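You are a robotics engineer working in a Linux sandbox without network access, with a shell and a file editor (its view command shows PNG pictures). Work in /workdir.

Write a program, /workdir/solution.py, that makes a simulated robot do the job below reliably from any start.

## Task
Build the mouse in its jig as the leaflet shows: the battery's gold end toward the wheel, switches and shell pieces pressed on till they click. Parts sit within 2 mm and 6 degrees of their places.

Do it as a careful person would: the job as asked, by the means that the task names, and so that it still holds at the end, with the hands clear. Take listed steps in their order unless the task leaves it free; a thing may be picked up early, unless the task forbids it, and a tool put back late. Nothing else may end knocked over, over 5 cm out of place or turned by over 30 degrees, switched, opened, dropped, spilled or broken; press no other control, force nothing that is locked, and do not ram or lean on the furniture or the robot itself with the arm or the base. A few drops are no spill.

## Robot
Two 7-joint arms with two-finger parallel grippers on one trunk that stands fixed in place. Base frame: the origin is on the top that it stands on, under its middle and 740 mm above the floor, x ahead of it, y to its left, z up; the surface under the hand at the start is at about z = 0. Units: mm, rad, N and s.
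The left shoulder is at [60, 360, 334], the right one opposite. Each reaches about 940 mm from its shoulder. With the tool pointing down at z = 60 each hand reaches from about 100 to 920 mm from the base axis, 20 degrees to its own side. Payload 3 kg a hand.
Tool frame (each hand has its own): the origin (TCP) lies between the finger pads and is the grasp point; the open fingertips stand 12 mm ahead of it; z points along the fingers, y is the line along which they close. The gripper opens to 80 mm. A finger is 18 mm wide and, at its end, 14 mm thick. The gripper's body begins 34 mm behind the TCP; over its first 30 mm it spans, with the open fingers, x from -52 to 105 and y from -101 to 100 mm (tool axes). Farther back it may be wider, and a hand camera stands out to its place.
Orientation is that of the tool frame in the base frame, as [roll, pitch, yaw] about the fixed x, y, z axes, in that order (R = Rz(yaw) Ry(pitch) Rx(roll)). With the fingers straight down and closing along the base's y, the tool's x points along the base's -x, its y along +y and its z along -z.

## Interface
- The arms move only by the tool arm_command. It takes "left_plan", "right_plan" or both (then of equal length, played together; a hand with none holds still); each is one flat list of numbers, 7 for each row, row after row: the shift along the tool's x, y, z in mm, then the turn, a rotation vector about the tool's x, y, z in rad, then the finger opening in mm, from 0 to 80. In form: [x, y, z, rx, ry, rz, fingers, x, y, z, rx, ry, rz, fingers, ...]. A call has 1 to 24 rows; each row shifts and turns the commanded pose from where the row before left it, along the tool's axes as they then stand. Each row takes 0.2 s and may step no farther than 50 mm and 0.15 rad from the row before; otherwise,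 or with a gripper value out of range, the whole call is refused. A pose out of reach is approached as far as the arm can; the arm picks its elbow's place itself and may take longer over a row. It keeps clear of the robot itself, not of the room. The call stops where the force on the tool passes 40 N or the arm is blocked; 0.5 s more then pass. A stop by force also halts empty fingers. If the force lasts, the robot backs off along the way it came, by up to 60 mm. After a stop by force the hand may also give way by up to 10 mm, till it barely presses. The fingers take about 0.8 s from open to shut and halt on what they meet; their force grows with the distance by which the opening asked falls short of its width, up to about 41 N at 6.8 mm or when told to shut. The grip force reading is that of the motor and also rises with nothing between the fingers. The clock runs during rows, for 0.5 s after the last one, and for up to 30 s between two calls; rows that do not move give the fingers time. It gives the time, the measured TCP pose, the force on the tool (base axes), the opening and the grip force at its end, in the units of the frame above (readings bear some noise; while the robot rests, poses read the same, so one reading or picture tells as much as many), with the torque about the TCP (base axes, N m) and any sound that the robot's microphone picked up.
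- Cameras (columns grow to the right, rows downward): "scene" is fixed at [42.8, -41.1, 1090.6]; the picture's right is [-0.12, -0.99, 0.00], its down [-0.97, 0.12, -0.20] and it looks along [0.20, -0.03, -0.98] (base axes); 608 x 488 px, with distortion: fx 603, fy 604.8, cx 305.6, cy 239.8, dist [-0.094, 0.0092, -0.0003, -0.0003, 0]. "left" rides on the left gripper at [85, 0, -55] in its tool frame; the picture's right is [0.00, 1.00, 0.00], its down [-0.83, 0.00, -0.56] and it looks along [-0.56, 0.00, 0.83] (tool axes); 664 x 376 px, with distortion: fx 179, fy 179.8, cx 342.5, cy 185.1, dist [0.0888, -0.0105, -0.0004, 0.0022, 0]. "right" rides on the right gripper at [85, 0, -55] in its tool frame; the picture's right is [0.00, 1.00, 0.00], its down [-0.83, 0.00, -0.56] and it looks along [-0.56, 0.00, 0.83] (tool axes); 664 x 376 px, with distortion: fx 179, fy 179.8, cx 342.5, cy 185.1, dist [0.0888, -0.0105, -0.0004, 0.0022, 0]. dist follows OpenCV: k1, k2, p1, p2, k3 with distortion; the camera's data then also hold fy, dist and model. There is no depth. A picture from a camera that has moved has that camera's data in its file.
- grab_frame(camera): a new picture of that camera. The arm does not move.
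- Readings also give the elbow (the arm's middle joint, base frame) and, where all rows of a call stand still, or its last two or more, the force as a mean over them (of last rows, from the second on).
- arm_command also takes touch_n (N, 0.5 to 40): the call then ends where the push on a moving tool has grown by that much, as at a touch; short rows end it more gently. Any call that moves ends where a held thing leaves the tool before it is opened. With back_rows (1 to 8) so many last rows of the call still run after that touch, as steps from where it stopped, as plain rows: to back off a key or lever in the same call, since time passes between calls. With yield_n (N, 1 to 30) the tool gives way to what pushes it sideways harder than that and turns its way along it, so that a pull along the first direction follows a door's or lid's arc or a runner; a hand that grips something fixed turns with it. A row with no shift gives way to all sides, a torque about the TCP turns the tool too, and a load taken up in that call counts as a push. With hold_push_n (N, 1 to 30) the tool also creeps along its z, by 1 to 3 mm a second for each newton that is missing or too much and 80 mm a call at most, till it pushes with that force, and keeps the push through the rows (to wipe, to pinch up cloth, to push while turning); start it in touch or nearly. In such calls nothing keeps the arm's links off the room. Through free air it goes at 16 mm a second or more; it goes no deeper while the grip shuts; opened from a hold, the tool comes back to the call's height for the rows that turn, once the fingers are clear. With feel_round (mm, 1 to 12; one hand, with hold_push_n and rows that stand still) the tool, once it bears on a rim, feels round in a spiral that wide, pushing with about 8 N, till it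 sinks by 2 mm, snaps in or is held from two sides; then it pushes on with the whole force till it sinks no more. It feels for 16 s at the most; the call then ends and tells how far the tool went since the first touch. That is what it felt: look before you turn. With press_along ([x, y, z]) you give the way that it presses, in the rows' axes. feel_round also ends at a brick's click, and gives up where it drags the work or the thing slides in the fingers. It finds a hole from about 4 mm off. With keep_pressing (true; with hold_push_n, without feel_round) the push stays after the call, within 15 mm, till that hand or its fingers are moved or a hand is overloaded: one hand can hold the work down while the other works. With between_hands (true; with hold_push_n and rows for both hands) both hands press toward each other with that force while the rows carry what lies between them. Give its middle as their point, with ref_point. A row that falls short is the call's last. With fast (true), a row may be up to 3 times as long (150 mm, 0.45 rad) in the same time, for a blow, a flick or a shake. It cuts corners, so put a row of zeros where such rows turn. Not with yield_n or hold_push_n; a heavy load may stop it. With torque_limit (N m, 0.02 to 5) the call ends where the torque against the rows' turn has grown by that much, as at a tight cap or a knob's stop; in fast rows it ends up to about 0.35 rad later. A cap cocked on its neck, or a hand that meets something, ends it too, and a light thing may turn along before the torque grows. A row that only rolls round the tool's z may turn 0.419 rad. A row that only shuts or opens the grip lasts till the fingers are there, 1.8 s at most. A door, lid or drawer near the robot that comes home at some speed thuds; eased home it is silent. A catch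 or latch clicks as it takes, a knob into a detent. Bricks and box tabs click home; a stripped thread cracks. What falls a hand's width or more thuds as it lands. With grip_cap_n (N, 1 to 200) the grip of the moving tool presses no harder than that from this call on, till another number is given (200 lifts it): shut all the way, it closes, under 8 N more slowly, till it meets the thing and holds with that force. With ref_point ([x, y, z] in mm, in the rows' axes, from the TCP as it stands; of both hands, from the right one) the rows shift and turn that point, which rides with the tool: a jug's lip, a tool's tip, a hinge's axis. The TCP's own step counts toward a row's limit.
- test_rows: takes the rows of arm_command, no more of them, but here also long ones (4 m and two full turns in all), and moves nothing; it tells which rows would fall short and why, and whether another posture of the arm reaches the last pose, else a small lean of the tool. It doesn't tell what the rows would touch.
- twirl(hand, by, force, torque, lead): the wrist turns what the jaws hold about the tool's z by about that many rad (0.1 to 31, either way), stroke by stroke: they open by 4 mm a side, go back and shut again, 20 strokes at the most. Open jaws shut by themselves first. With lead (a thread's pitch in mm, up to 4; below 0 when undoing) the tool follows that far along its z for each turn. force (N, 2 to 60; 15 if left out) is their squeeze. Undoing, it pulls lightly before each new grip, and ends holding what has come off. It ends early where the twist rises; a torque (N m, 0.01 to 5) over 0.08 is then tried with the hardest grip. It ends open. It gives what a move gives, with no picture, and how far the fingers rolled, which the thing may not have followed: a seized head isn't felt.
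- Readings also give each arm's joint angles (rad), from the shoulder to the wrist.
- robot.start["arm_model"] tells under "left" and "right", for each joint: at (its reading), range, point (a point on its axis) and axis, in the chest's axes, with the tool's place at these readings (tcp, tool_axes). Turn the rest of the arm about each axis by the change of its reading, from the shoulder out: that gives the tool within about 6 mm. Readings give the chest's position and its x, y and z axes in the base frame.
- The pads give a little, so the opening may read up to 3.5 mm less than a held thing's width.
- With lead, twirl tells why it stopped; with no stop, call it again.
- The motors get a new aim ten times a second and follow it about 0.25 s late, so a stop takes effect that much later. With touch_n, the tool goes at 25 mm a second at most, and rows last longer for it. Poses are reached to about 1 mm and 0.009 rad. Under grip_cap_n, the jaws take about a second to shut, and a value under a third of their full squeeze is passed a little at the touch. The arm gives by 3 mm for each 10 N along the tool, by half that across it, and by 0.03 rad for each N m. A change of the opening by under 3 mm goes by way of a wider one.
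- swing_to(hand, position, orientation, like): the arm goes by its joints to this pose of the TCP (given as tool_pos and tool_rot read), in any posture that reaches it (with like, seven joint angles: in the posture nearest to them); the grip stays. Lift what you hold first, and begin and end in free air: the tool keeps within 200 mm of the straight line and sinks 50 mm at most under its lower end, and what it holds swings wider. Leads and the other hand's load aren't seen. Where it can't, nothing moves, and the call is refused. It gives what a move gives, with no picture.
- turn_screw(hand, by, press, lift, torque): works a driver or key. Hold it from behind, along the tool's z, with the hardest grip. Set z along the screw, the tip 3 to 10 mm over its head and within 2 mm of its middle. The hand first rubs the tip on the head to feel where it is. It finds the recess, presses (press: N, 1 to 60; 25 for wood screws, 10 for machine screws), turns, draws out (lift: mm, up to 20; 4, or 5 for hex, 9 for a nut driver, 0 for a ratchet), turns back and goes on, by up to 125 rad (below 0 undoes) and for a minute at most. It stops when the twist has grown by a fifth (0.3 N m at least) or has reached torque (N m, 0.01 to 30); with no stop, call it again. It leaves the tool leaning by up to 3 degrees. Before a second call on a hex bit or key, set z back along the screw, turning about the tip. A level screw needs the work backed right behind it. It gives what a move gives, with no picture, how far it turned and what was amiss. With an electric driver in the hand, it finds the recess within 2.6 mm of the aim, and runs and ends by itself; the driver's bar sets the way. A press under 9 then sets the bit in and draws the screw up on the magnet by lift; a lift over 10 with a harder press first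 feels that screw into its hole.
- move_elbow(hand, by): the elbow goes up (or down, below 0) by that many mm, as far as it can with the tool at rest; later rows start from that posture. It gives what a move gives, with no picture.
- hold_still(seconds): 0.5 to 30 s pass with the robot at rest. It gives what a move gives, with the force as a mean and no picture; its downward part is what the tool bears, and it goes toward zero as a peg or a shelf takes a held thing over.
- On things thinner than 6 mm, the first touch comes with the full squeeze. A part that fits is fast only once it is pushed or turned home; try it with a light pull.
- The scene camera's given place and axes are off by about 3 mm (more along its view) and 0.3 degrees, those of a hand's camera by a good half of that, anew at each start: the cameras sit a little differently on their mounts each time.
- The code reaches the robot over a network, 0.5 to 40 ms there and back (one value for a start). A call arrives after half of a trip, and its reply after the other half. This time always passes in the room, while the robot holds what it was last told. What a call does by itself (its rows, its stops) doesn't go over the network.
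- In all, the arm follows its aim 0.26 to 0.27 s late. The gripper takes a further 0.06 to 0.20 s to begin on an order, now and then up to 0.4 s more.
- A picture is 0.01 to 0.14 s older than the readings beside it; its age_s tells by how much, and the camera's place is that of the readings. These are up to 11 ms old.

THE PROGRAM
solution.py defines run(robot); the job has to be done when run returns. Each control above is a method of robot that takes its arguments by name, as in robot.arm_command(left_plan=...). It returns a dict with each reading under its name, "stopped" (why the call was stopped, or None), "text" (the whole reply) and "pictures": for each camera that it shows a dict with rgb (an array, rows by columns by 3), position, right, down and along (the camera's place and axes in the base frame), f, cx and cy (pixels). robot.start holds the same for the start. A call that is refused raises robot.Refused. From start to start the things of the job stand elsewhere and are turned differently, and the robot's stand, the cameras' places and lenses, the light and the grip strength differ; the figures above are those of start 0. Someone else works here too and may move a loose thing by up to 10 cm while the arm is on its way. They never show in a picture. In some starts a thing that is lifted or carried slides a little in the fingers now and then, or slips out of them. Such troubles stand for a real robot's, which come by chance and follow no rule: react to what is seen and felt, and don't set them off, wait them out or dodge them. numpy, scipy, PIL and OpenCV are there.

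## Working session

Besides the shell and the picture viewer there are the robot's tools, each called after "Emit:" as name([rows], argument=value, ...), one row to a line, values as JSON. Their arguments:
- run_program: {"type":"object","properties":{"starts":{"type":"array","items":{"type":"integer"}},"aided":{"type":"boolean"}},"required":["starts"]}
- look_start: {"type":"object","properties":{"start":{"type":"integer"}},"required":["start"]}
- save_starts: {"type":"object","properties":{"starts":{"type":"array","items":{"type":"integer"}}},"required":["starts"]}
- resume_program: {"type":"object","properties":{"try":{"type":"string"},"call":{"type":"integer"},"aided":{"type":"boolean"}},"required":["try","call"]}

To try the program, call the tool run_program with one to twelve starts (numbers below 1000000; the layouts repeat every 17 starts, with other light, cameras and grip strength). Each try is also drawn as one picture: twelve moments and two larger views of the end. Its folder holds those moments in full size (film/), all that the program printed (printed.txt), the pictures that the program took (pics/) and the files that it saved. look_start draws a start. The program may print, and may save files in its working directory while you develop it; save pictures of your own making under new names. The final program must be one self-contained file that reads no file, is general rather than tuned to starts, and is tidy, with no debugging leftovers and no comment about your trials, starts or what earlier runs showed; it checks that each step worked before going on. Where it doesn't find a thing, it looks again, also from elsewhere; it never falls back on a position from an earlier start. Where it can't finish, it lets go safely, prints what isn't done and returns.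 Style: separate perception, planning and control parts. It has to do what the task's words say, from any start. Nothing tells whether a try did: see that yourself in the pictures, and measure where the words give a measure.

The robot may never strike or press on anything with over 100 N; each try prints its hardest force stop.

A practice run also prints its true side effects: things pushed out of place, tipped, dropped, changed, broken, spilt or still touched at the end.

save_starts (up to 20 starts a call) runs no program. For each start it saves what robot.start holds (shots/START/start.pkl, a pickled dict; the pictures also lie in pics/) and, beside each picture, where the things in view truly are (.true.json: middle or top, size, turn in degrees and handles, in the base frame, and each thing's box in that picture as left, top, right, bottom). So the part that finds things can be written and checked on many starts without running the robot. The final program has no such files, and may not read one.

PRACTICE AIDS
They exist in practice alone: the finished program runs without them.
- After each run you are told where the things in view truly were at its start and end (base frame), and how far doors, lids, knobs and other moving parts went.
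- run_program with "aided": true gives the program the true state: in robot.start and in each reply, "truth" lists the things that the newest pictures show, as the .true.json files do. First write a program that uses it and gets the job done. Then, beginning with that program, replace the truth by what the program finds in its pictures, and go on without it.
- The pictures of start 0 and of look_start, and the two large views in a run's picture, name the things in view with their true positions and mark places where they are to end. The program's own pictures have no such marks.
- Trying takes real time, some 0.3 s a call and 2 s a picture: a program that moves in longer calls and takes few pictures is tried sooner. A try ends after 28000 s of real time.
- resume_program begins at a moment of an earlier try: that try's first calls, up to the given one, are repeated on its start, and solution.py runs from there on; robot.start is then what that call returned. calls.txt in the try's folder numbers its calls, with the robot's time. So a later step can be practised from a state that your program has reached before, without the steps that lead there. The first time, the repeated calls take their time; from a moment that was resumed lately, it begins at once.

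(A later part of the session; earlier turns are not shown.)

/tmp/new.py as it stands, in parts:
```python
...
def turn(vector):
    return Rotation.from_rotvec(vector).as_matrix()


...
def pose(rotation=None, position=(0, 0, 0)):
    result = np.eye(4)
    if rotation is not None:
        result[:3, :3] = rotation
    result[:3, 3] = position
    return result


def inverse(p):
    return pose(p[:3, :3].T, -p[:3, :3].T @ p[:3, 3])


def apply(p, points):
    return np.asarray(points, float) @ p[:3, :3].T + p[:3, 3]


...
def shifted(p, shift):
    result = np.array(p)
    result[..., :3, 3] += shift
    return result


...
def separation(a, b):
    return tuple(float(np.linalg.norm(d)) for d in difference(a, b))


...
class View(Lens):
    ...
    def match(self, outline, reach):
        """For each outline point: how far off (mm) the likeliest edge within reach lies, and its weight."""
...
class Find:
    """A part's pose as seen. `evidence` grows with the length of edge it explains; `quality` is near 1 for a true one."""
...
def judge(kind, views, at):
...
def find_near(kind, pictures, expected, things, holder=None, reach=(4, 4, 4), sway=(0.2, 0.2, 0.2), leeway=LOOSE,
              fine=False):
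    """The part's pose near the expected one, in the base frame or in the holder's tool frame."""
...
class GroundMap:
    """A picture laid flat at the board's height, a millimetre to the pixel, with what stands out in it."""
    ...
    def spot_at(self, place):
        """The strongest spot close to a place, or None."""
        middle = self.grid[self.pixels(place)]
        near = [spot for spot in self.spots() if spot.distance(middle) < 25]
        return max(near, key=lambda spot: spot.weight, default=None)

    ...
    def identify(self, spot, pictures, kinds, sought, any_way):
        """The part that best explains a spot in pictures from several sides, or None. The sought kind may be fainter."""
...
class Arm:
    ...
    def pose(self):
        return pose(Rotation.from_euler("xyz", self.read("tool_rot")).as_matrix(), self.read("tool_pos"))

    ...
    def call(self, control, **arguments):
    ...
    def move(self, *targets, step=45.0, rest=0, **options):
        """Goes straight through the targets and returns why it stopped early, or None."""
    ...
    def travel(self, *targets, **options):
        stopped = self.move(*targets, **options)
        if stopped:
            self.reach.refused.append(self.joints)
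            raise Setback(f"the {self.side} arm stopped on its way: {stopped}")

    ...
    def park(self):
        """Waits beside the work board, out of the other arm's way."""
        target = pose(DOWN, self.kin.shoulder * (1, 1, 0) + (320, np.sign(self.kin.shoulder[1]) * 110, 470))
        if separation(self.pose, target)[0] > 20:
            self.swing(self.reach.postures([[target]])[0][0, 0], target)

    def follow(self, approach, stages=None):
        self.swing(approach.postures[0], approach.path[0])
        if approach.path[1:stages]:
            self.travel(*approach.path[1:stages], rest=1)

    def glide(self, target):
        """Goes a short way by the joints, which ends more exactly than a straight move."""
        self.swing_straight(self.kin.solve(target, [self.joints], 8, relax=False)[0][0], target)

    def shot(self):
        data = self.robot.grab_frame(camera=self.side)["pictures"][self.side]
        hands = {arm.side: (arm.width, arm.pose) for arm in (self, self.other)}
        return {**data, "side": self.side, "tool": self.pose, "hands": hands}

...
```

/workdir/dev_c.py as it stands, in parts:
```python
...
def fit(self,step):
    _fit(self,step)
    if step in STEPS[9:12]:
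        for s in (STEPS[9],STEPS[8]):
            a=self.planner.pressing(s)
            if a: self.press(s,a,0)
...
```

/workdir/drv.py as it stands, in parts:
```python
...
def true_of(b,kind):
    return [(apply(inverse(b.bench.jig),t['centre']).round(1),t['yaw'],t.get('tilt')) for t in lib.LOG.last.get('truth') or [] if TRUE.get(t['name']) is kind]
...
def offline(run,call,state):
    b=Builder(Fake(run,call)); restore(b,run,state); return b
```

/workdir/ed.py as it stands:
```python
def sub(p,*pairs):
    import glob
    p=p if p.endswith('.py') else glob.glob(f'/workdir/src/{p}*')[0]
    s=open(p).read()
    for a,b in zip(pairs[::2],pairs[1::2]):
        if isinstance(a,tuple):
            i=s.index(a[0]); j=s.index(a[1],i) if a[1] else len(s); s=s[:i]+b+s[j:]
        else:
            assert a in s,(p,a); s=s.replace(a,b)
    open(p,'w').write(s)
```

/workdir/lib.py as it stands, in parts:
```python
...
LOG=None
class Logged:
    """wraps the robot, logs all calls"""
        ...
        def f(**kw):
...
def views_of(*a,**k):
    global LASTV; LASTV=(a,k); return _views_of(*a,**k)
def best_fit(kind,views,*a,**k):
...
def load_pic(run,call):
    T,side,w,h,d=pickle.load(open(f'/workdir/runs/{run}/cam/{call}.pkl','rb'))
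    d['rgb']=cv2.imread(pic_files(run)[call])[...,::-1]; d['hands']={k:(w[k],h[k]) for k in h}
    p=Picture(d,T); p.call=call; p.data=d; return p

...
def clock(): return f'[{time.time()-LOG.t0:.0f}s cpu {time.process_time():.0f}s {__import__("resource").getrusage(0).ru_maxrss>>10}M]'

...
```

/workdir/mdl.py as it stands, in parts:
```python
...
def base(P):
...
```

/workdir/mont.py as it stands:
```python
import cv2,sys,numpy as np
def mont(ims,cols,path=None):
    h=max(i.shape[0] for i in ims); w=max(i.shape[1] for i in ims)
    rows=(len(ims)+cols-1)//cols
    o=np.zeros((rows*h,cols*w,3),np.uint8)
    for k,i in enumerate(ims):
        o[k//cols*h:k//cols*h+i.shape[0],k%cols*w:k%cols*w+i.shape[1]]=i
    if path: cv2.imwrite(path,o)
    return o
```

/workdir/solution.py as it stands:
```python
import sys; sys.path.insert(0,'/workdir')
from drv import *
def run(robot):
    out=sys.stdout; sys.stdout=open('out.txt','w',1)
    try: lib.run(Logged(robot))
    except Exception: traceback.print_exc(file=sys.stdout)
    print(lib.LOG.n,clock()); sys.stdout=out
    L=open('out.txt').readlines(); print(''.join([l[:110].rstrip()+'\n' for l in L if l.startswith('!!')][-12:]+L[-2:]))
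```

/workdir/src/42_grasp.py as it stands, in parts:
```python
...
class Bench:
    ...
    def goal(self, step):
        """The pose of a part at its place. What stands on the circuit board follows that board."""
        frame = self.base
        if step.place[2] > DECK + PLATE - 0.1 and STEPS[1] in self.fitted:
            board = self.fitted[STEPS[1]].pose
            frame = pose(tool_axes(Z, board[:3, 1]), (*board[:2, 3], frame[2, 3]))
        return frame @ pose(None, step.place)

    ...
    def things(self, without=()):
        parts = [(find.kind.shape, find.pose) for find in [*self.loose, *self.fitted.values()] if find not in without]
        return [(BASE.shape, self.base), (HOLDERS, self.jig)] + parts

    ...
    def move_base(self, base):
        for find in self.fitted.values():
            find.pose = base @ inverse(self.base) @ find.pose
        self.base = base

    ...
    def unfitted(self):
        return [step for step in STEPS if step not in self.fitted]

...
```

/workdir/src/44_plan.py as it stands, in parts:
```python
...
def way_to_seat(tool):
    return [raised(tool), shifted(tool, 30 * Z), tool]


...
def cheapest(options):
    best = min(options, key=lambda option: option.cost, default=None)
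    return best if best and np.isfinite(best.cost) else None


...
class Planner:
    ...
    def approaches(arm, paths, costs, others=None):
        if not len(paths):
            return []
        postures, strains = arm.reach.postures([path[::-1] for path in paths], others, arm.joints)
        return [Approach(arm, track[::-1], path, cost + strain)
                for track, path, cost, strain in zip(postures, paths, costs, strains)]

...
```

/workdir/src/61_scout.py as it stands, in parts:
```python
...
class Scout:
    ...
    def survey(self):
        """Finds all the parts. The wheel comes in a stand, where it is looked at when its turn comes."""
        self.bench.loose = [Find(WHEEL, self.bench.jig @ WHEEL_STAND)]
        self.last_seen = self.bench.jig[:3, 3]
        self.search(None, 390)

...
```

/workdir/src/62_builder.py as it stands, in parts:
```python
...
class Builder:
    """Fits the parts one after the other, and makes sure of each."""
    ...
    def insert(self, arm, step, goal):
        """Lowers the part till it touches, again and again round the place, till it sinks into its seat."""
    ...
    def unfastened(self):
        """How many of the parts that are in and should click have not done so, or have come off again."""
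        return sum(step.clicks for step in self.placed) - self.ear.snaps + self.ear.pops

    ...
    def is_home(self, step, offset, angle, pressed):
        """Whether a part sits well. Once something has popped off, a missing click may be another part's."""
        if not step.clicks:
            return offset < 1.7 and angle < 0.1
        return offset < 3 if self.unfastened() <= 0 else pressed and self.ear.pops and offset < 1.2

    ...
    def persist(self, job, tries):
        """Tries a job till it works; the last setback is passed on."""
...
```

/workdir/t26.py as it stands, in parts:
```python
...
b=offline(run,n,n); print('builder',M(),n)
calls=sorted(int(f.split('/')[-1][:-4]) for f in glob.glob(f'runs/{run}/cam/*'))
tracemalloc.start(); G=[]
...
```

```bash
cd /workdir && cat fv.py; ls runs/039_start94/fit | grep -E '^05(51|66)'; python - <<'EOF'
import cv2,glob,numpy as np
F=[sorted(glob.glob(f'/workdir/runs/{r}/fit/{n:04d}_*'))[1] for r,n in(('039_start94',566),('039_start110',627))]
cv2.imwrite('/workdir/v/a.jpg',cv2.resize(np.vstack([cv2.imread(f) for f in F]),None,fx=1.5,fy=1.5))
EOF
```

```text
import sys,glob,cv2
from mont import mont
run=glob.glob(f'/workdir/runs/{sys.argv[1]}*')[0]; a,b=int(sys.argv[2]),int(sys.argv[3])
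T=[]
for f in sorted(glob.glob(run+'/fit/*')):
    if a<=int(f.split('/')[-1][:4])<=b:
        im=cv2.imread(f); T+=[im[:,i:i+300] for i in range(0,im.shape[1],300)]
px=int(sys.argv[4]) if len(sys.argv)>4 else 300
mont([cv2.resize(t,(px,px),interpolation=cv2.INTER_AREA) for t in T],min(len(T),1200//px),'/workdir/v/a.jpg'); print(len(T))
0551_229.jpg
0551_230.jpg
0566_231.jpg
0566_232.jpg
```

View /workdir/v/a.jpg

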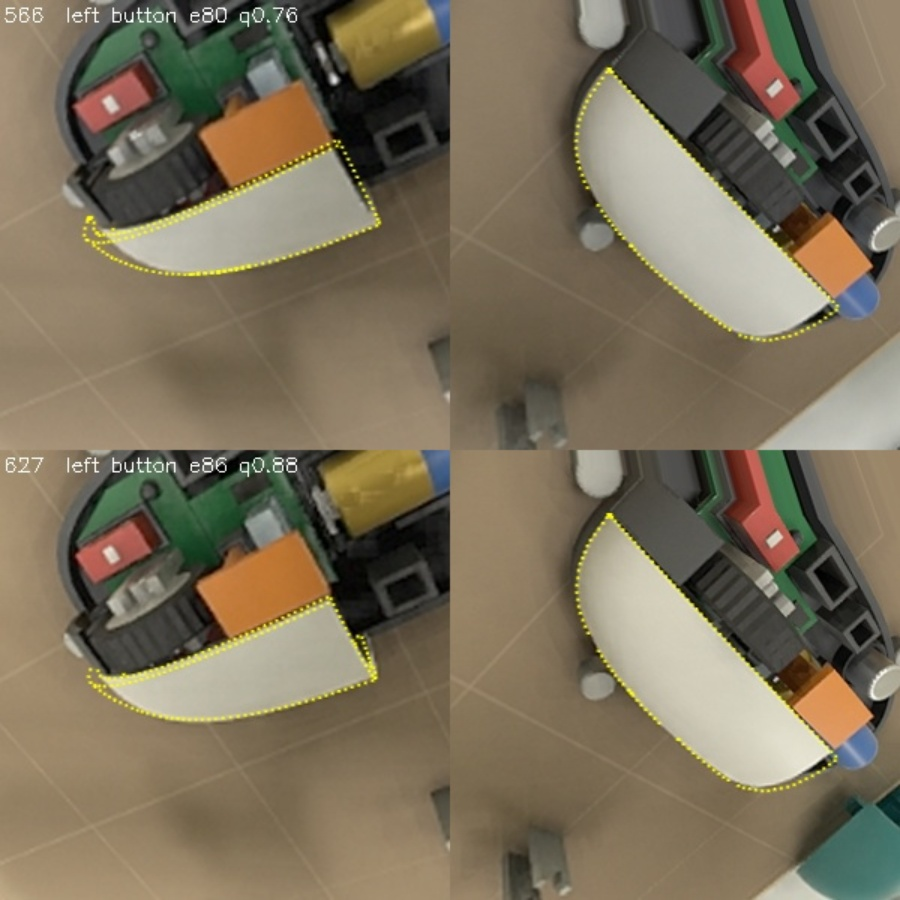

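```bash
cd /workdir && cat src/20_view.py | sed -n '60,242p'; grep examined runs/039_start110/out.txt | head -16 | cut -c1-120
```

```text
            weights = trust * np.exp(-np.square((guesses - cast) / (0.6, spread, spread)).sum(1)) + 1e-9
            cast = weights @ guesses / weights.sum()
        return np.float32(cast)

    def project(self, points):
        local = apply(inverse(self.pose), points)
        x, y = np.moveaxis(local[..., :2] / np.maximum(local[..., 2:], 1), -1, 0)
        k1, k2, p1, p2, k3 = self.distortion
        r2 = np.minimum(x * x + y * y, 5)
        gain = 1 + r2 * (k1 + r2 * (k2 + r2 * k3))
        skew = 2 * np.clip(p1 * y + p2 * x, -0.1, 0.1)
        return np.stack([x * (gain + skew) + p2 * r2, y * (gain + skew) + p1 * r2], -1) * self.focal + self.middle

    def sample(self, grid):
        """The colours seen toward a grid of points, and where they are seen at all."""
        pixels = np.clip(self.project(grid), -9, 9999).astype(np.float32)
        return (cv2.remap(self.rgb, pixels, None, cv2.INTER_CUBIC, borderMode=cv2.BORDER_REPLICATE),
                cv2.remap(self.open, pixels, None, cv2.INTER_LINEAR) > 0.99)


def spread_out(counts):
    """For runs of the given lengths: each element's run, and its place in that run."""
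    run = np.repeat(np.arange(len(counts)), counts)
    return run, np.arange(len(run)) - (np.cumsum(counts) - counts)[run]


def lookup(image, pixels):
    pixels = np.asarray(pixels, np.float32)
    flat = pixels.reshape(len(pixels), -1, 2)
    values = cv2.remap(image, flat, None, cv2.INTER_LINEAR) if len(flat) else np.zeros(0)
    return values.reshape(pixels.shape[:-1] + image.shape[2:])


@dataclass
class Outline:
    """Points on the visible edges of a shape, in the shape's frame and in a view."""
    points: np.ndarray
    pixels: np.ndarray
    across: np.ndarray
    lengths: np.ndarray
    outer: np.ndarray
    crease: np.ndarray
    ends: np.ndarray
    shares: np.ndarray
    faces: np.ndarray


class Lens:
    """An ideal camera that looks from `position` straight at `target`."""

    def __init__(self, position, target, radius, scale, right=X):
        along = unit(target - position)
        self.pose = pose(tool_axes(along, np.cross(along, right)), position)
        self.scale, self.size = scale, int(2 * radius * scale) + 1
        self.focal = scale * np.linalg.norm(target - position)
        self.middle = (self.size - 1) / 2
        self.cover = np.zeros(self.size ** 2, np.int64)

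    def pixels(self, local):
        return local[..., :2] / np.maximum(local[..., 2:], 1) * self.focal + self.middle

    def project(self, points):
        return self.pixels(apply(inverse(self.pose), points))

    def depths(self, shape, at):
        """For each pixel, the nearness of the shape (high bits) and the number of its triangle plus one."""
        relative = inverse(self.pose) @ at
        local, normals = apply(relative, shape.vertices), shape.normals @ relative[:3, :3].T
        levels = shape.levels + normals @ relative[:3, 3]
        front = np.flatnonzero((levels < -1e-3) & (local[shape.triangles, 2].min(1) > 5))
        corners = self.pixels(local)[shape.triangles[front]]
        corners = np.take_along_axis(corners, np.argsort(corners[..., 1], 1)[..., None], 1)
        top, bottom = np.clip(np.ceil(corners[:, ::2, 1]), 0, self.size).astype(int).T
        run, row = spread_out(bottom - top)
        row += top[run]
        a, b, c = corners[run].transpose(1, 2, 0)

        def crossing(p, q):
            return p[0] + (q[0] - p[0]) * (row - p[1]) / np.maximum(q[1] - p[1], 1e-9)

        sides = np.sort([crossing(a, c), np.where(row < b[1], crossing(a, b), crossing(b, c))], 0)
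        left, right = np.clip(np.ceil(sides), 0, self.size).astype(int)
        face = front[run]
        slope = normals[face] / levels[face, None] * (1e9 / self.focal)
        first = slope[:, 0] * (left - self.middle) + slope[:, 1] * (row - self.middle) + slope[:, 2] * self.focal
        span, column = spread_out(right - left)
        nearness = (first[span] + slope[span, 0] * column).astype(np.int64)
        result = np.zeros(self.size ** 2, np.int64)
        np.maximum.at(result, (row * self.size + left)[span] + column, nearness << 16 | face[span] + 1)
        return result

    def hide_behind(self, shape, at):
        self.cover = np.maximum(self.cover, self.depths(shape, at) >> 16 << 16)

    def draw(self, shape, at):
        """The number of the shape's triangle seen in each pixel, or -1."""
        return ((np.maximum(self.cover, self.depths(shape, at)) & 0xFFFF) - 1).reshape(self.size, self.size)

    def outline(self, shape, at, spacing=0.7):
        faces = self.draw(shape, at)
        relative = inverse(self.pose) @ at
        ends, pairs, sharp = shape.edges
        facing = (shape.normals @ inverse(relative)[:3, 3] > shape.levels)[pairs].sum(1)
        shown = (facing == 1) | (sharp & (facing == 2))
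        ends, slack = ends[shown], np.where(sharp[shown], 0.35, 1.3)
        tips = self.pixels(apply(relative, shape.vertices))[ends]
        along = tips[:, 1] - tips[:, 0]
        lengths = np.minimum(np.linalg.norm(along, axis=1) / self.scale, 150)
        counts = np.ceil(lengths / spacing).astype(int)
        edge, place = spread_out(counts)
        shares = ((place + 0.5) / counts[edge])[:, None]
        points = shape.vertices[ends[edge, 0]] * (1 - shares) + shape.vertices[ends[edge, 1]] * shares
        pixels = self.pixels(apply(relative, points))
        across = unit(along[edge, ::-1] * (1, -1))
        beside = np.clip(np.round(pixels + np.array([-1.1, 1.1])[:, None, None] * across), 0, self.size - 1)
        seen = faces[beside[..., 1].astype(int), beside[..., 0].astype(int)]
        touching = (seen >= 0) & (np.abs((shape.normals[seen] * points).sum(-1) - shape.levels[seen]) < slack[edge])
        crease = touching.all(0) & (shape.colours[seen[0]] == shape.colours[seen[1]])
        flat = crease & ((shape.normals[seen[0]] * shape.normals[seen[1]]).sum(1) > 0.85)
        keep = touching.any(0) & ~flat & (np.abs(pixels - self.middle).max(1) < self.middle - 2)
        across[seen[0] < 0] *= -1
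        columns = points, pixels, across, (lengths / np.maximum(counts, 1))[edge], (seen < 0).any(0), crease, ends[edge], shares
        return Outline(*(column[keep] for column in columns), faces)


def edge_measures(gx, gy, cosine, sine):
    """The strength (0 to 1) of an edge across a direction, and how truly it lies across that."""
    normal = np.sqrt(np.square(gx * cosine + gy * sine) @ np.ones(3, np.float32))
    askew = np.square(gx * sine - gy * cosine) @ np.ones(3, np.float32)
    return normal / (normal + 0.04), normal ** 2 / (normal ** 2 + 4 * askew + 1e-9)


class View(Lens):
    """The part of a picture round one point, free of distortion, with its colour gradients.

    `glow` is how much of the work board's tint things may take on from the light that it throws back.
    """

    def __init__(self, picture, target, radius, frame=np.eye(4), glow=0.0):
        camera = inverse(frame) @ picture.pose
        depth = max(apply(inverse(camera), target)[2], 20)
        self.sharpness = picture.focal[0] / depth
        super().__init__(camera[:3, 3], target, radius, np.clip(1.5 * self.sharpness, 2.0, 5.0), camera[:3, 0])
        steps = (np.arange(self.size) - self.middle) / self.scale
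        grid = np.dstack([*np.meshgrid(steps, steps), np.full((self.size, self.size), self.focal / self.scale)])
        self.rgb, seen = picture.sample(apply(frame @ self.pose, grid))
        self.seen = cv2.erode(seen.astype(np.float32), np.ones((5, 5)))
        grain = self.scale / self.sharpness
        channels = cv2.GaussianBlur(self.rgb @ COLOUR_AXES.T, (0, 0), 0.5 * grain)
        light = cv2.GaussianBlur(channels[..., 0], (0, 0), 5 * grain) + 25
        gain = (self.seen * grain / light)[..., None]
        self.gradient = [cv2.Scharr(channels, -1, *order, scale=1 / 32) * gain for order in ((1, 0), (0, 1))]
        self.inset = 1.2 * grain
        self.tone = tones(cv2.GaussianBlur(self.rgb, (0, 0), 0.5 * grain)) - picture.cast
        self.resemblance = functools.cache(lambda colour: np.max(
            [resemblance(self.tone - np.float32([0, *share * BOARD_TINT]), colour) for share in {0, glow / 2, glow}], 0))

    def blind(self):
        """Where the middle of the view is hidden or outside the picture."""
        return (self.seen < 0.5) | ((self.cover >> 16).reshape(self.seen.shape) > 1e9 * self.scale / self.focal)

    def likeness(self, kind):
        return np.maximum(np.max([self.resemblance(c) for c in np.unique(kind.shape.colours)], 0), kind.mirrors)

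    def edge_strength(self, outline, offsets):
        """How strong an edge (0 to 1) runs parallel to the outline at these offsets (mm) across it."""
        across = outline.across[:, None].astype(np.float32)
        pixels = outline.pixels[:, None] + across * (offsets[:, None] * self.scale)
        return edge_measures(*(lookup(g, pixels) for g in self.gradient), across[..., :1], across[..., 1:])

    def match(self, outline, reach):
        """For each outline point: how far off (mm) the likeliest edge within reach lies, and its weight."""
        reach = max(reach, 1.3 / self.sharpness)
        count = int(np.ceil(reach * self.scale * 1.5))
        offsets = np.linspace(-reach, reach, 2 * count + 1)
        strength, parallel = self.edge_strength(outline, offsets)
        before, middle, after = strength[:, :-2], strength[:, 1:-1], strength[:, 2:]
        merit = (middle >= before) * (middle > after) * middle ** 2 * parallel[:, 1:-1]
        best = np.arange(len(merit)), (merit * np.exp(-1.2 * (offsets[1:-1] / reach) ** 2)).argmax(1)
        nudge = (after[best] - before[best]) / np.maximum(2 * (2 * middle[best] - before[best] - after[best]), 1e-6)
        weights = merit[best] * outline.lengths * np.where(outline.crease, 0.5, 1)
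        return offsets[1:-1][best[1]] + np.clip(nudge, -0.5, 0.5) * reach / count, weights
  examined 58 [182. -13.  17.] 1783 3 True ('palm cover', array([184.4, -10. ,  21.8]), 1.1)
  examined 64 [467. 104.  23.] 862 2 False ('circuit board', array([476.9, 110.8,  21.3]), 1.07)
  examined 71 [ 162. -171.   10.] 417 2 False ('battery', array([ 161.2, -170.3,    6.7]), 0.94)
  examined 77 [ 309. -116.   25.] 594 2 False ('right button', array([ 325.8, -108.2,   20.3]), 0.79)
  examined 83 [ 240. -305.   19.] 153 2 False ('speed key', array([ 237.2, -310.4,   16.6]), 1.0)
  examined 89 [ 375. -298.   17.] 166 2 False ('nose strip', array([ 376.8, -298.9,   16.1]), 0.89)
  examined 95 [ 429. -240.   25.] 1209 2 False ('left button', array([ 419.9, -236.5,   19.5]), 0.88)
  examined 95 [ 429. -240.   25.] 44 2 False ('weight', array([ 423.8, -217.1,   18.6]), 1.09)
  examined 101 [ 409. -114.   17.] 193 2 False ('lens', array([ 408.1, -112.9,   19.8]), 1.04)
  examined 107 [200. -27.  16.] 21 2 False None
  examined 116 [426. 196.  16.] 93 2 False ('switch', array([426. , 196. ,  16.9]), 1.01)
  examined 122 [ 251. -169.   17.] 99 2 False ('weight', array([ 244.9, -168.2,   18.5]), 1.1)
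  examined 128 [376.  90.  16.] 44 2 False ('switch', array([377.1,  88. ,  16.6]), 0.97)
  examined 189 [419.  16.  16.] 104 2 False ('switch', array([418.8,  15.7,  16.8]), 1.06)
  examined 374 [440.  15.  16.] 141 2 False ('speed key', array([439.9,  15.6,  15.8]), 1.04)
  examined 692 [252.  -6.  17.] 143 3 True None
```

```bash
cd /workdir && cat > t27.py <<'EOF'
import resource
M=lambda:resource.getrusage(0).ru_maxrss>>10
from drv import *
import tracemalloc,glob,gc
run='039_start110'; b=offline(run,128,128); b.bench.loose=[]
calls=sorted(int(f.split('/')[-1][:-4]) for f in glob.glob(f'runs/{run}/cam/*'))
P=[load_pic(run,c) for c in [c for c in calls if c<=58][-3:]]
tracemalloc.start()
def rep(t): c,p=tracemalloc.get_traced_memory(); print(t,c>>20,p>>20,M(),round(time.process_time())); tracemalloc.reset_peak()
g=GroundMap(P[0],b.bench); s=g.spot_at(np.array([182,-13,17.])); rep('map')
for n,a in ((2,0),(3,0),(3,1)): f=g.identify(s,P[:n],KINDS,None,a); rep(f'id {f and f.quality}')
gc.collect(); rep('gc')
EOF
python t27.py
```

```text
map 8 58 190 2
id None 418 504 690 19
id None 379 683 819 40
id 1.09643073561294 40 744 939 113
gc 18 40 939 113
```

```bash
cd /workdir && cat > e.py <<'EOF'
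from ed import sub
sub('20',('        self.resemblance = functools.cache(lambda','    @functools.cached_property\n    def blind'),'''        self.tints, self.resemblances = [np.float32([0, *share * BOARD_TINT]) for share in {0, glow / 2, glow}], {}

    def resemblance(self, colour):
        if colour not in self.resemblances:
            self.resemblances[colour] = np.max([resemblance(self.tone - tint, colour) for tint in self.tints], 0)
        return self.resemblances[colour]

''')
EOF
python e.py; python t27.py
cat > t28.py <<'EOF'
"""checks of clicking parts: free fit against the fit tied to the goal"""
from drv import *
import glob,re
from multiprocessing import Pool
num=lambda s:np.array(list(map(float,re.findall(r'-?\d+\.?\d*',s))))
def job(d):
    run=d[5:]; out=''
    if not os.path.exists(d+'/calls.txt'): return ''
    calls=sorted(int(f.split('/')[-1][:-4]) for f in glob.glob(f'{d}/cam/*'))
    for l in open(d+'/out.txt'):
        m=re.match(r'(\d+) ([a-z ]+?)  \[',l)
        if m: name=m[2]; n0=int(m[1])
        if l.startswith('  base') and any(k in name for k in sys.argv[2:]) and 'true' in l:
            v=num(l); b=offline(run,n0,n0); s=b.bench.unfitted()[0]; K=s.kind
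            b.bench.move_base(b.bench.jig@pose(turn(np.radians(v[4:7])),v[1:4])); b.bench.loose=[]
            P=[load_pic(run,c) for c in [c for c in calls if c<=v[0]][-2:]]; G=b.bench.goal(s); c=apply(G,K.shape.centre)
            true=b.bench.base[:3,:3]@v[8:11]+v[15:18]
            V=views_of(P,c,1.15*K.shape.radius+4,None,b.bench.things())
            j=judge(K,V,G); t=best_fit(K,V,[G],TIGHT,G); f=find_near(K,P,G,b.bench.things())
            out+=f'{run} {v[0]:.0f} {name[:5]} true z{true[2]:.1f} tilt {v[19]:.0f} | goal e{j.evidence:.0f} q{j.quality:.2f} |'+' |'.join(f' e{x.evidence:.0f} q{x.quality:.2f} z{(x.centre-c)[2]:.1f} a{np.degrees(separation(x.pose,G)[1]):.0f}' for x in(t,f))+'\n'
    return out
print(''.join(Pool(2).map(job,sorted(glob.glob('runs/'+sys.argv[1]+'*')),1)))
EOF
python t28.py '03[89]' button
```

```text
map 8 58 191 1
id None 13 167 361 16
id None 16 178 361 32
id 1.09643073561294 18 227 388 108
gc 18 18 388 108
038_start108 579 left  true z1.2 tilt 2 | goal e45 q0.47 | e63 q0.65 z0.8 a2 | e79 q0.71 z3.6 a5
038_start108 589 left  true z0.2 tilt 0 | goal e54 q0.56 | e75 q0.77 z0.2 a1 | e85 q0.75 z2.3 a6
038_start108 722 right true z0.1 tilt 3 | goal e44 q0.43 | e80 q0.88 z0.1 a2 | e96 q1.02 z1.5 a1
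038_start108 732 right true z0.2 tilt 0 | goal e104 q0.89 | e104 q0.94 z0.2 a2 | e103 q0.93 z0.3 a3
038_start83 530 left  true z1.2 tilt 2 | goal e68 q0.70 | e77 q0.80 z0.6 a3 | e94 q0.92 z2.8 a1
038_start83 540 left  true z0.2 tilt 0 | goal e75 q0.77 | e73 q0.79 z0.1 a1 | e85 q0.85 z2.5 a4
038_start83 618 right true z0.2 tilt 3 | goal e30 q0.33 | e47 q0.52 z-0.1 a1 | e94 q0.99 z1.7 a2
038_start83 628 right true z0.2 tilt 0 | goal e54 q0.59 | e88 q0.97 z-0.2 a2 | e89 q0.97 z-0.3 a2
038_start84 598 left  true z0.3 tilt 2 | goal e81 q0.87 | e86 q0.95 z0.8 a2 | e85 q0.95 z0.9 a2
038_start84 608 left  true z0.2 tilt 0 | goal e59 q0.64 | e65 q0.69 z-0.2 a1 | e67 q0.72 z-0.2 a1
038_start84 669 right true z0.2 tilt 3 | goal e17 q0.20 | e41 q0.40 z0.4 a3 | e101 q1.05 z1.7 a2
038_start84 689 right true z0.2 tilt 0 | goal e101 q0.90 | e92 q0.94 z-0.1 a3 | e92 q0.93 z-0.1 a3
038_start84 699 right true z0.2 tilt 0 | goal e92 q0.80 | e88 q0.84 z-0.0 a3 | e88 q0.84 z0.0 a3
038_start84 735 right true z0.2 tilt 2 | goal e64 q0.68 | e95 q1.03 z0.4 a2 | e98 q1.07 z0.8 a2
038_start84 755 right true z0.2 tilt 0 | goal e85 q0.94 | e96 q1.04 z0.5 a0 | e96 q1.05 z0.6 a1
038_start84 765 right true z0.2 tilt 0 | goal e84 q0.80 | e86 q0.86 z-0.1 a2 | e87 q0.85 z-0.1 a2
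038_start84 801 right true z0.2 tilt 3 | goal e47 q0.53 | e84 q0.93 z0.0 a2 | e99 q1.05 z1.0 a1
038_start84 821 right true z0.2 tilt 0 | goal e96 q1.05 | e107 q1.08 z0.2 a1 | e110 q1.12 z0.7 a2
038_start84 831 right true z0.3 tilt 0 | goal e103 q1.02 | e108 q1.08 z-0.1 a1 | e114 q1.13 z0.7 a2
038_start84 869 right true z0.2 tilt 3 | goal e16 q0.17 | e38 q0.35 z0.1 a4 | e99 q1.04 z1.2 a2
038_start84 884 right true z0.2 tilt 0 | goal e98 q1.04 | e112 q1.06 z0.0 a1 | e115 q1.10 z0.4 a2
038_start99 593 left  true z1.1 tilt 2 | goal e82 q0.83 | e100 q1.04 z0.8 a3 | e100 q1.04 z1.0 a3
038_start99 603 left  true z0.2 tilt 0 | goal e95 q0.99 | e98 q1.03 z-0.3 a1 | e98 q1.04 z-0.3 a2
038_start99 666 right true z0.1 tilt 3 | goal e35 q0.32 | e63 q0.57 z-0.1 a1 | e96 q0.89 z2.4 a3
038_start99 676 right true z0.1 tilt 0 | goal e93 q0.86 | e92 q0.90 z0.3 a1 | e90 q0.88 z0.3 a2
039_start110 612 left  true z1.1 tilt 2 | goal e46 q0.47 | e62 q0.63 z0.9 a2 | e82 q0.81 z3.9 a1
039_start110 627 left  true z0.2 tilt 0 | goal e81 q0.83 | e72 q0.79 z0.1 a1 | e86 q0.88 z2.3 a2
039_start110 637 left  true z0.2 tilt 0 | goal e77 q0.82 | e70 q0.76 z0.2 a1 | e89 q0.92 z2.2 a4
039_start110 673 left  true z13.2 tilt 16 | goal e11 q0.11 | e18 q0.18 z0.2 a1 | e52 q0.45 z8.9 a16
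039_start110 679 left  true z13.1 tilt 16 | goal e-58 q-0.65 | e-58 q-0.65 z-0.0 a0 | e-54 q-0.71 z-1.4 a10
039_start130 708 left  true z1.2 tilt 2 | goal e61 q0.66 | e69 q0.74 z0.7 a3 | e81 q0.84 z1.8 a2
039_start130 718 left  true z0.2 tilt 0 | goal e73 q0.78 | e74 q0.77 z0.4 a1 | e79 q0.82 z1.4 a2
039_start130 790 right true z0.3 tilt 3 | goal e61 q0.56 | e88 q0.86 z0.5 a2 | e109 q0.98 z1.8 a1
039_start130 800 right true z0.2 tilt 0 | goal e98 q0.94 | e105 q0.99 z0.1 a2 | e107 q0.99 z0.1 a3
039_start94 551 left  true z0.1 tilt 2 | goal e42 q0.45 | e64 q0.65 z0.7 a2 | e68 q0.68 z4.4 a2
039_start94 566 left  true z0.2 tilt 0 | goal e64 q0.69 | e64 q0.69 z0.1 a1 | e80 q0.76 z3.3 a5
039_start94 576 left  true z0.2 tilt 0 | goal e61 q0.66 | e65 q0.69 z0.1 a1 | e81 q0.77 z3.0 a5
```

```bash
cd /workdir && cat > e.py <<'EOF'
from ed import sub
sub('61','''            find = find_near(step.kind, pictures, self.bench.goal(step), self.bench.things())
''','''            scene = step.kind, pictures, self.bench.goal(step), self.bench.things()
            find = find_near(*scene)
            if step.clicks:
                seated = find_near(*scene, reach=(0, 0, 0), sway=(0, 0, 0), leeway=TIGHT)
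                find = seated if seated.quality > 0.8 * find.quality else find
''')
sub('62',('    def is_home','    def fit('),'''    def is_home(self, step, find, offset, angle, pressed):
        """Whether a part sits well. Once something has popped off, a missing click may be another part's."""
        if step.clicks:
            return self.unfastened() <= 0 or pressed and self.ear.pops and find.quality > 0.5 and offset < 1.2
        return find.quality > 0.3 and offset < 1.7 and angle < 0.1

''','if find.quality > 0.3 and self.is_home(step, offset, angle, pressed):','if self.is_home(step, find, offset, angle, pressed):')
EOF
python e.py
cat > dev_d.py <<'EOF'
import sys; sys.path.insert(0,'/workdir')
from drv import *
def job(robot):
    b=Builder(robot); b.persist(b.scout.find_board,3)
    b.bench.loose=[Find(WHEEL,b.bench.jig@WHEEL_STAND)]; b.scout.survey()
    for i in (1,4,9): b.persist(functools.partial(b.fit,STEPS[i]),5)
    rnd=np.random.default_rng(int(time.time()*1000)%9999); B=b.bench.base
    def state(arm):
        arm.shot(); return true_of(b,NOSE)
    def go(arm,x,y,z):
        T=[B@pose(turn(Z*a)@DOWN,(x,y,z)) for a in(np.pi/2,-np.pi/2)]
        a=cheapest(b.planner.approaches(arm,[way_to_seat(t) for t in T],[0,0])); arm.other.park()
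        if separation(arm.pose,a.path[0])[0]>60 or separation(arm.pose,a.path[0])[1]>.1: arm.follow(a,1)
        arm.opening=0.; return a.path[-1]
    for trial in range(44):
        arm=b.arms[trial//11%2]; on=b.ear.snaps-b.ear.pops
        if on>0:
            side=rnd.choice([-1,1,0]); t=go(arm,side*23,58 if side else 64,36); arm.travel(shifted(t,16*Z),rest=4); arm.glide(t)
            for f in (1.5,3,5):
                arm.move(shifted(t,B[:3,:3]@(-side*7,0,0) if side else B[:3,:3]@(0,-7.5,0)),step=.4,touch_n=f)
                if b.ear.snaps==b.ear.pops: break
            p=apply(inverse(B),arm.pose[:3,3]).round(1); arm.travel(t,shifted(t,50*Z))
            print('knock',lib.LOG.n,side,f,p,'on',b.ear.snaps-b.ear.pops,state(arm))
        on=b.ear.snaps-b.ear.pops
        x=rnd.choice([0,6,10.5]); y=rnd.choice([55.4,54.6]); f=rnd.choice([4,7,12]); mode=rnd.choice(['slow','back','fast'])
        t=go(arm,x,y,39.1); arm.travel(shifted(t,16*Z),rest=3); arm.glide(shifted(t,6*Z)); s0=dict(vars(b.ear)); p0=apply(inverse(B),arm.pose[:3,3]).round(1)
        if mode=='back':
            rows=arm.rows([shifted(t,-5*Z)],.85)+[[0,0,-10,0,0,0,0]]
            arm.call('arm_command',**{arm.side+'_plan':[float(v) for r in rows for v in r]},touch_n=float(f),back_rows=1); arm.aim=arm.pose
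        else: arm.move(shifted(t,-5*Z),step=.85,touch_n=float(f))
        s1=dict(vars(b.ear)); p=apply(inverse(B),arm.pose[:3,3]).round(1)
        if mode=='slow': arm.travel(*(shifted(arm.aim,h*Z) for h in (1,3,6,12,20,50)))
        else: arm.travel(shifted(arm.aim,40*Z))
        print('press',lib.LOG.n,arm.side[0],x,y,f,mode,p0[:2],p,'on',on,s1['snaps']-s1['pops'],b.ear.snaps-b.ear.pops,'snaps',b.ear.snaps-s0['snaps'],state(arm))
def run(robot):
    out=sys.stdout; sys.stdout=open('out.txt','w',1)
    try: job(Logged(robot))
    except Exception: traceback.print_exc(file=sys.stdout)
    print(lib.LOG.n,clock()); sys.stdout=out
EOF
cp dev_d.py solution.py
```

```text
(no output)
```

Emit:
run_program(starts=[1,2,5], aided=true)

```text
start 1: the program ran to its end; ended at 1004 s after 683 calls; force stops 0; side effects: none; picture: runs/040_start1/film.png
truly, at the start (base frame, mm): sensor lens middle [159.0, 179.0, 8.0], turned -77.0 degrees; mouse circuit board middle [483.0, 130.0, 21.0], turned 148.0 degrees; steel weight middle [169.0, -140.0, 7.0], turned 161.0 degrees; scroll wheel middle [305.0, 100.0, 26.0], turned -90.0 degrees; mouse battery middle [408.0, 41.0, 19.0], turned 99.0 degrees; red microswitch middle [404.0, 141.0, 17.0], turned 57.0 degrees; nose strip middle [165.0, -200.0, 4.0], turned 9.0 degrees; orange speed key middle [383.0, 4.0, 16.0], turned 74.0 degrees; left mouse button middle [372.0, -188.0, 20.0], turned -151.0 degrees; right mouse button middle [461.0, -109.0, 20.0], turned 105.0 degrees; teal palm cover middle [424.0, 243.0, 28.0], turned 156.0 degrees; mouse leaflet middle [625.0, 15.0, 133.0], turned -90.0 degrees; brown work board middle [350.0, 15.0, 15.0], turned -90.0 degrees; grey mouse base middle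 [300.0, 15.0, 19.0], turned -90.0 degrees
truly, at the end (base frame, mm): sensor lens middle [159.0, 179.0, 8.0], turned -77.0 degrees; mouse circuit board middle [325.0, 16.0, 30.0], turned -88.0 degrees; steel weight middle [169.0, -140.0, 7.0], turned 161.0 degrees; scroll wheel middle [333.0, 16.0, 37.0], turned -88.0 degrees; mouse battery middle [408.0, 41.0, 19.0], turned 99.0 degrees; red microswitch middle [404.0, 141.0, 17.0], turned 57.0 degrees; nose strip middle [351.0, 17.0, 27.0], turned -88.0 degrees; orange speed key middle [383.0, 4.0, 16.0], turned 74.0 degrees; left mouse button middle [372.0, -188.0, 20.0], turned -151.0 degrees; right mouse button middle [461.0, -109.0, 20.0], turned 105.0 degrees; teal palm cover middle [424.0, 243.0, 28.0], turned 156.0 degrees; brown work board middle [350.0, 15.0, 15.0], turned -90.0 degrees; grey mouse base middle [299.0, 15.0, 19.0], turned -88.0 degrees; mouse leaflet middle [625.0, 15.0, 133.0], turned -90.0 degrees

start 2: the program ran to its end; ended at 1215 s after 775 calls; force stops 0; side effects: none; picture: runs/040_start2/film.png
truly, at the start (base frame, mm): sensor lens middle [458.0, 75.0, 20.0], turned -145.0 degrees; mouse circuit board middle [193.0, -93.0, 21.0], turned -92.0 degrees; steel weight middle [280.0, -142.0, 19.0], turned -35.0 degrees; steel weight middle [437.0, -295.0, 19.0], turned -124.0 degrees; scroll wheel middle [305.0, 0.0, 26.0], turned -90.0 degrees; mouse battery middle [192.0, 88.0, 19.0], turned 48.0 degrees; red microswitch middle [422.0, 93.0, 17.0], turned 66.0 degrees; red microswitch middle [433.0, -20.0, 17.0], turned -64.0 degrees; nose strip middle [259.0, 40.0, 16.0], turned -107.0 degrees; orange speed key middle [262.0, -272.0,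 16.0], turned -77.0 degrees; left mouse button middle [392.0, -170.0, 20.0], turned -156.0 degrees; right mouse button middle [426.0, -223.0, 20.0], turned -26.0 degrees; teal palm cover middle [371.0, 230.0, 28.0], turned 111.0 degrees; mouse leaflet middle [625.0, -85.0, 133.0], turned -90.0 degrees; brown work board middle [350.0, -85.0, 15.0], turned -90.0 degrees; grey mouse base middle [300.0, -85.0, 19.0], turned -90.0 degrees
truly, at the end (base frame, mm): sensor lens middle [458.0, 75.0, 20.0], turned -145.0 degrees; mouse circuit board middle [325.0, -86.0, 30.0], turned -92.0 degrees; steel weight middle [280.0, -142.0, 19.0], turned -35.0 degrees; steel weight middle [437.0, -295.0, 19.0], turned -124.0 degrees; scroll wheel middle [333.0, -87.0, 37.0], turned -92.0 degrees; mouse battery middle [192.0, 88.0, 19.0], turned 48.0 degrees; red microswitch middle [422.0, 93.0, 17.0], turned 66.0 degrees; red microswitch middle [433.0, -20.0, 17.0], turned -64.0 degrees; nose strip middle [351.0, -87.0, 27.0], turned -92.0 degrees; orange speed key middle [262.0, -272.0, 16.0], turned -77.0 degrees; left mouse button middle [392.0, -170.0, 20.0], turned -156.0 degrees; right mouse button middle [426.0, -223.0, 20.0], turned -26.0 degrees; teal palm cover middle [371.0, 230.0, 28.0], turned 111.0 degrees; brown work board middle [350.0, -85.0, 15.0], turned -90.0 degrees; grey mouse base middle [300.0, -85.0, 19.0], turned -92.0 degrees; mouse leaflet middle [625.0, -85.0, 133.0], turned -90.0 degrees

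start 5: the program ran to its end; ended at 1029 s after 697 calls; force stops 0; side effects: none; picture: runs/040_start5/film.png
truly, at the start (base frame, mm): sensor lens middle [215.0, 77.0, 20.0], turned -73.0 degrees; mouse circuit board middle [467.0, -107.0, 21.0], turned -29.0 degrees; steel weight middle [237.0, 15.0, 19.0], turned 23.0 degrees; steel weight middle [248.0, 70.0, 19.0], turned 147.0 degrees; scroll wheel middle [305.0, 50.0, 26.0], turned -90.0 degrees; mouse battery middle [402.0, -214.0, 19.0], turned 10.0 degrees; red microswitch middle [321.0, 251.0, 17.0], turned -165.0 degrees; nose strip middle [453.0, -23.0, 16.0], turned 94.0 degrees; orange speed key middle [447.0, 43.0, 16.0], turned 63.0 degrees; left mouse button middle [352.0, 166.0, 28.0], turned -28.0 degrees; right mouse button middle [139.0, -170.0, 8.0], turned -11.0 degrees; teal palm cover middle [387.0, 264.0, 28.0], turned 34.0 degrees; mouse leaflet middle [624.0, -32.0, 133.0], turned -89.0 degrees; brown work board middle [350.0, -35.0, 15.0], turned -90.0 degrees; grey mouse base middle [300.0, -35.0, 19.0], turned -90.0 degrees
truly, at the end (base frame, mm): sensor lens middle [215.0, 77.0, 20.0], turned -73.0 degrees; mouse circuit board middle [326.0, -36.0, 30.0], turned -92.0 degrees; steel weight middle [237.0, 15.0, 19.0], turned 23.0 degrees; steel weight middle [248.0, 70.0, 19.0], turned 147.0 degrees; scroll wheel middle [333.0, -37.0, 37.0], turned -93.0 degrees; mouse battery middle [402.0, -214.0, 19.0], turned 10.0 degrees; red microswitch middle [321.0, 251.0, 17.0], turned -165.0 degrees; nose strip middle [352.0, -37.0, 27.0], turned -91.0 degrees; orange speed key middle [447.0, 43.0, 16.0], turned 63.0 degrees; left mouse button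 middle [352.0, 166.0, 28.0], turned -28.0 degrees; right mouse button middle [139.0, -170.0, 8.0], turned -11.0 degrees; teal palm cover middle [387.0, 264.0, 28.0], turned 34.0 degrees; brown work board middle [350.0, -35.0, 15.0], turned -90.0 degrees; grey mouse base middle [300.0, -35.0, 19.0], turned -92.0 degrees; mouse leaflet middle [624.0, -32.0, 133.0], turned -89.0 degrees
```

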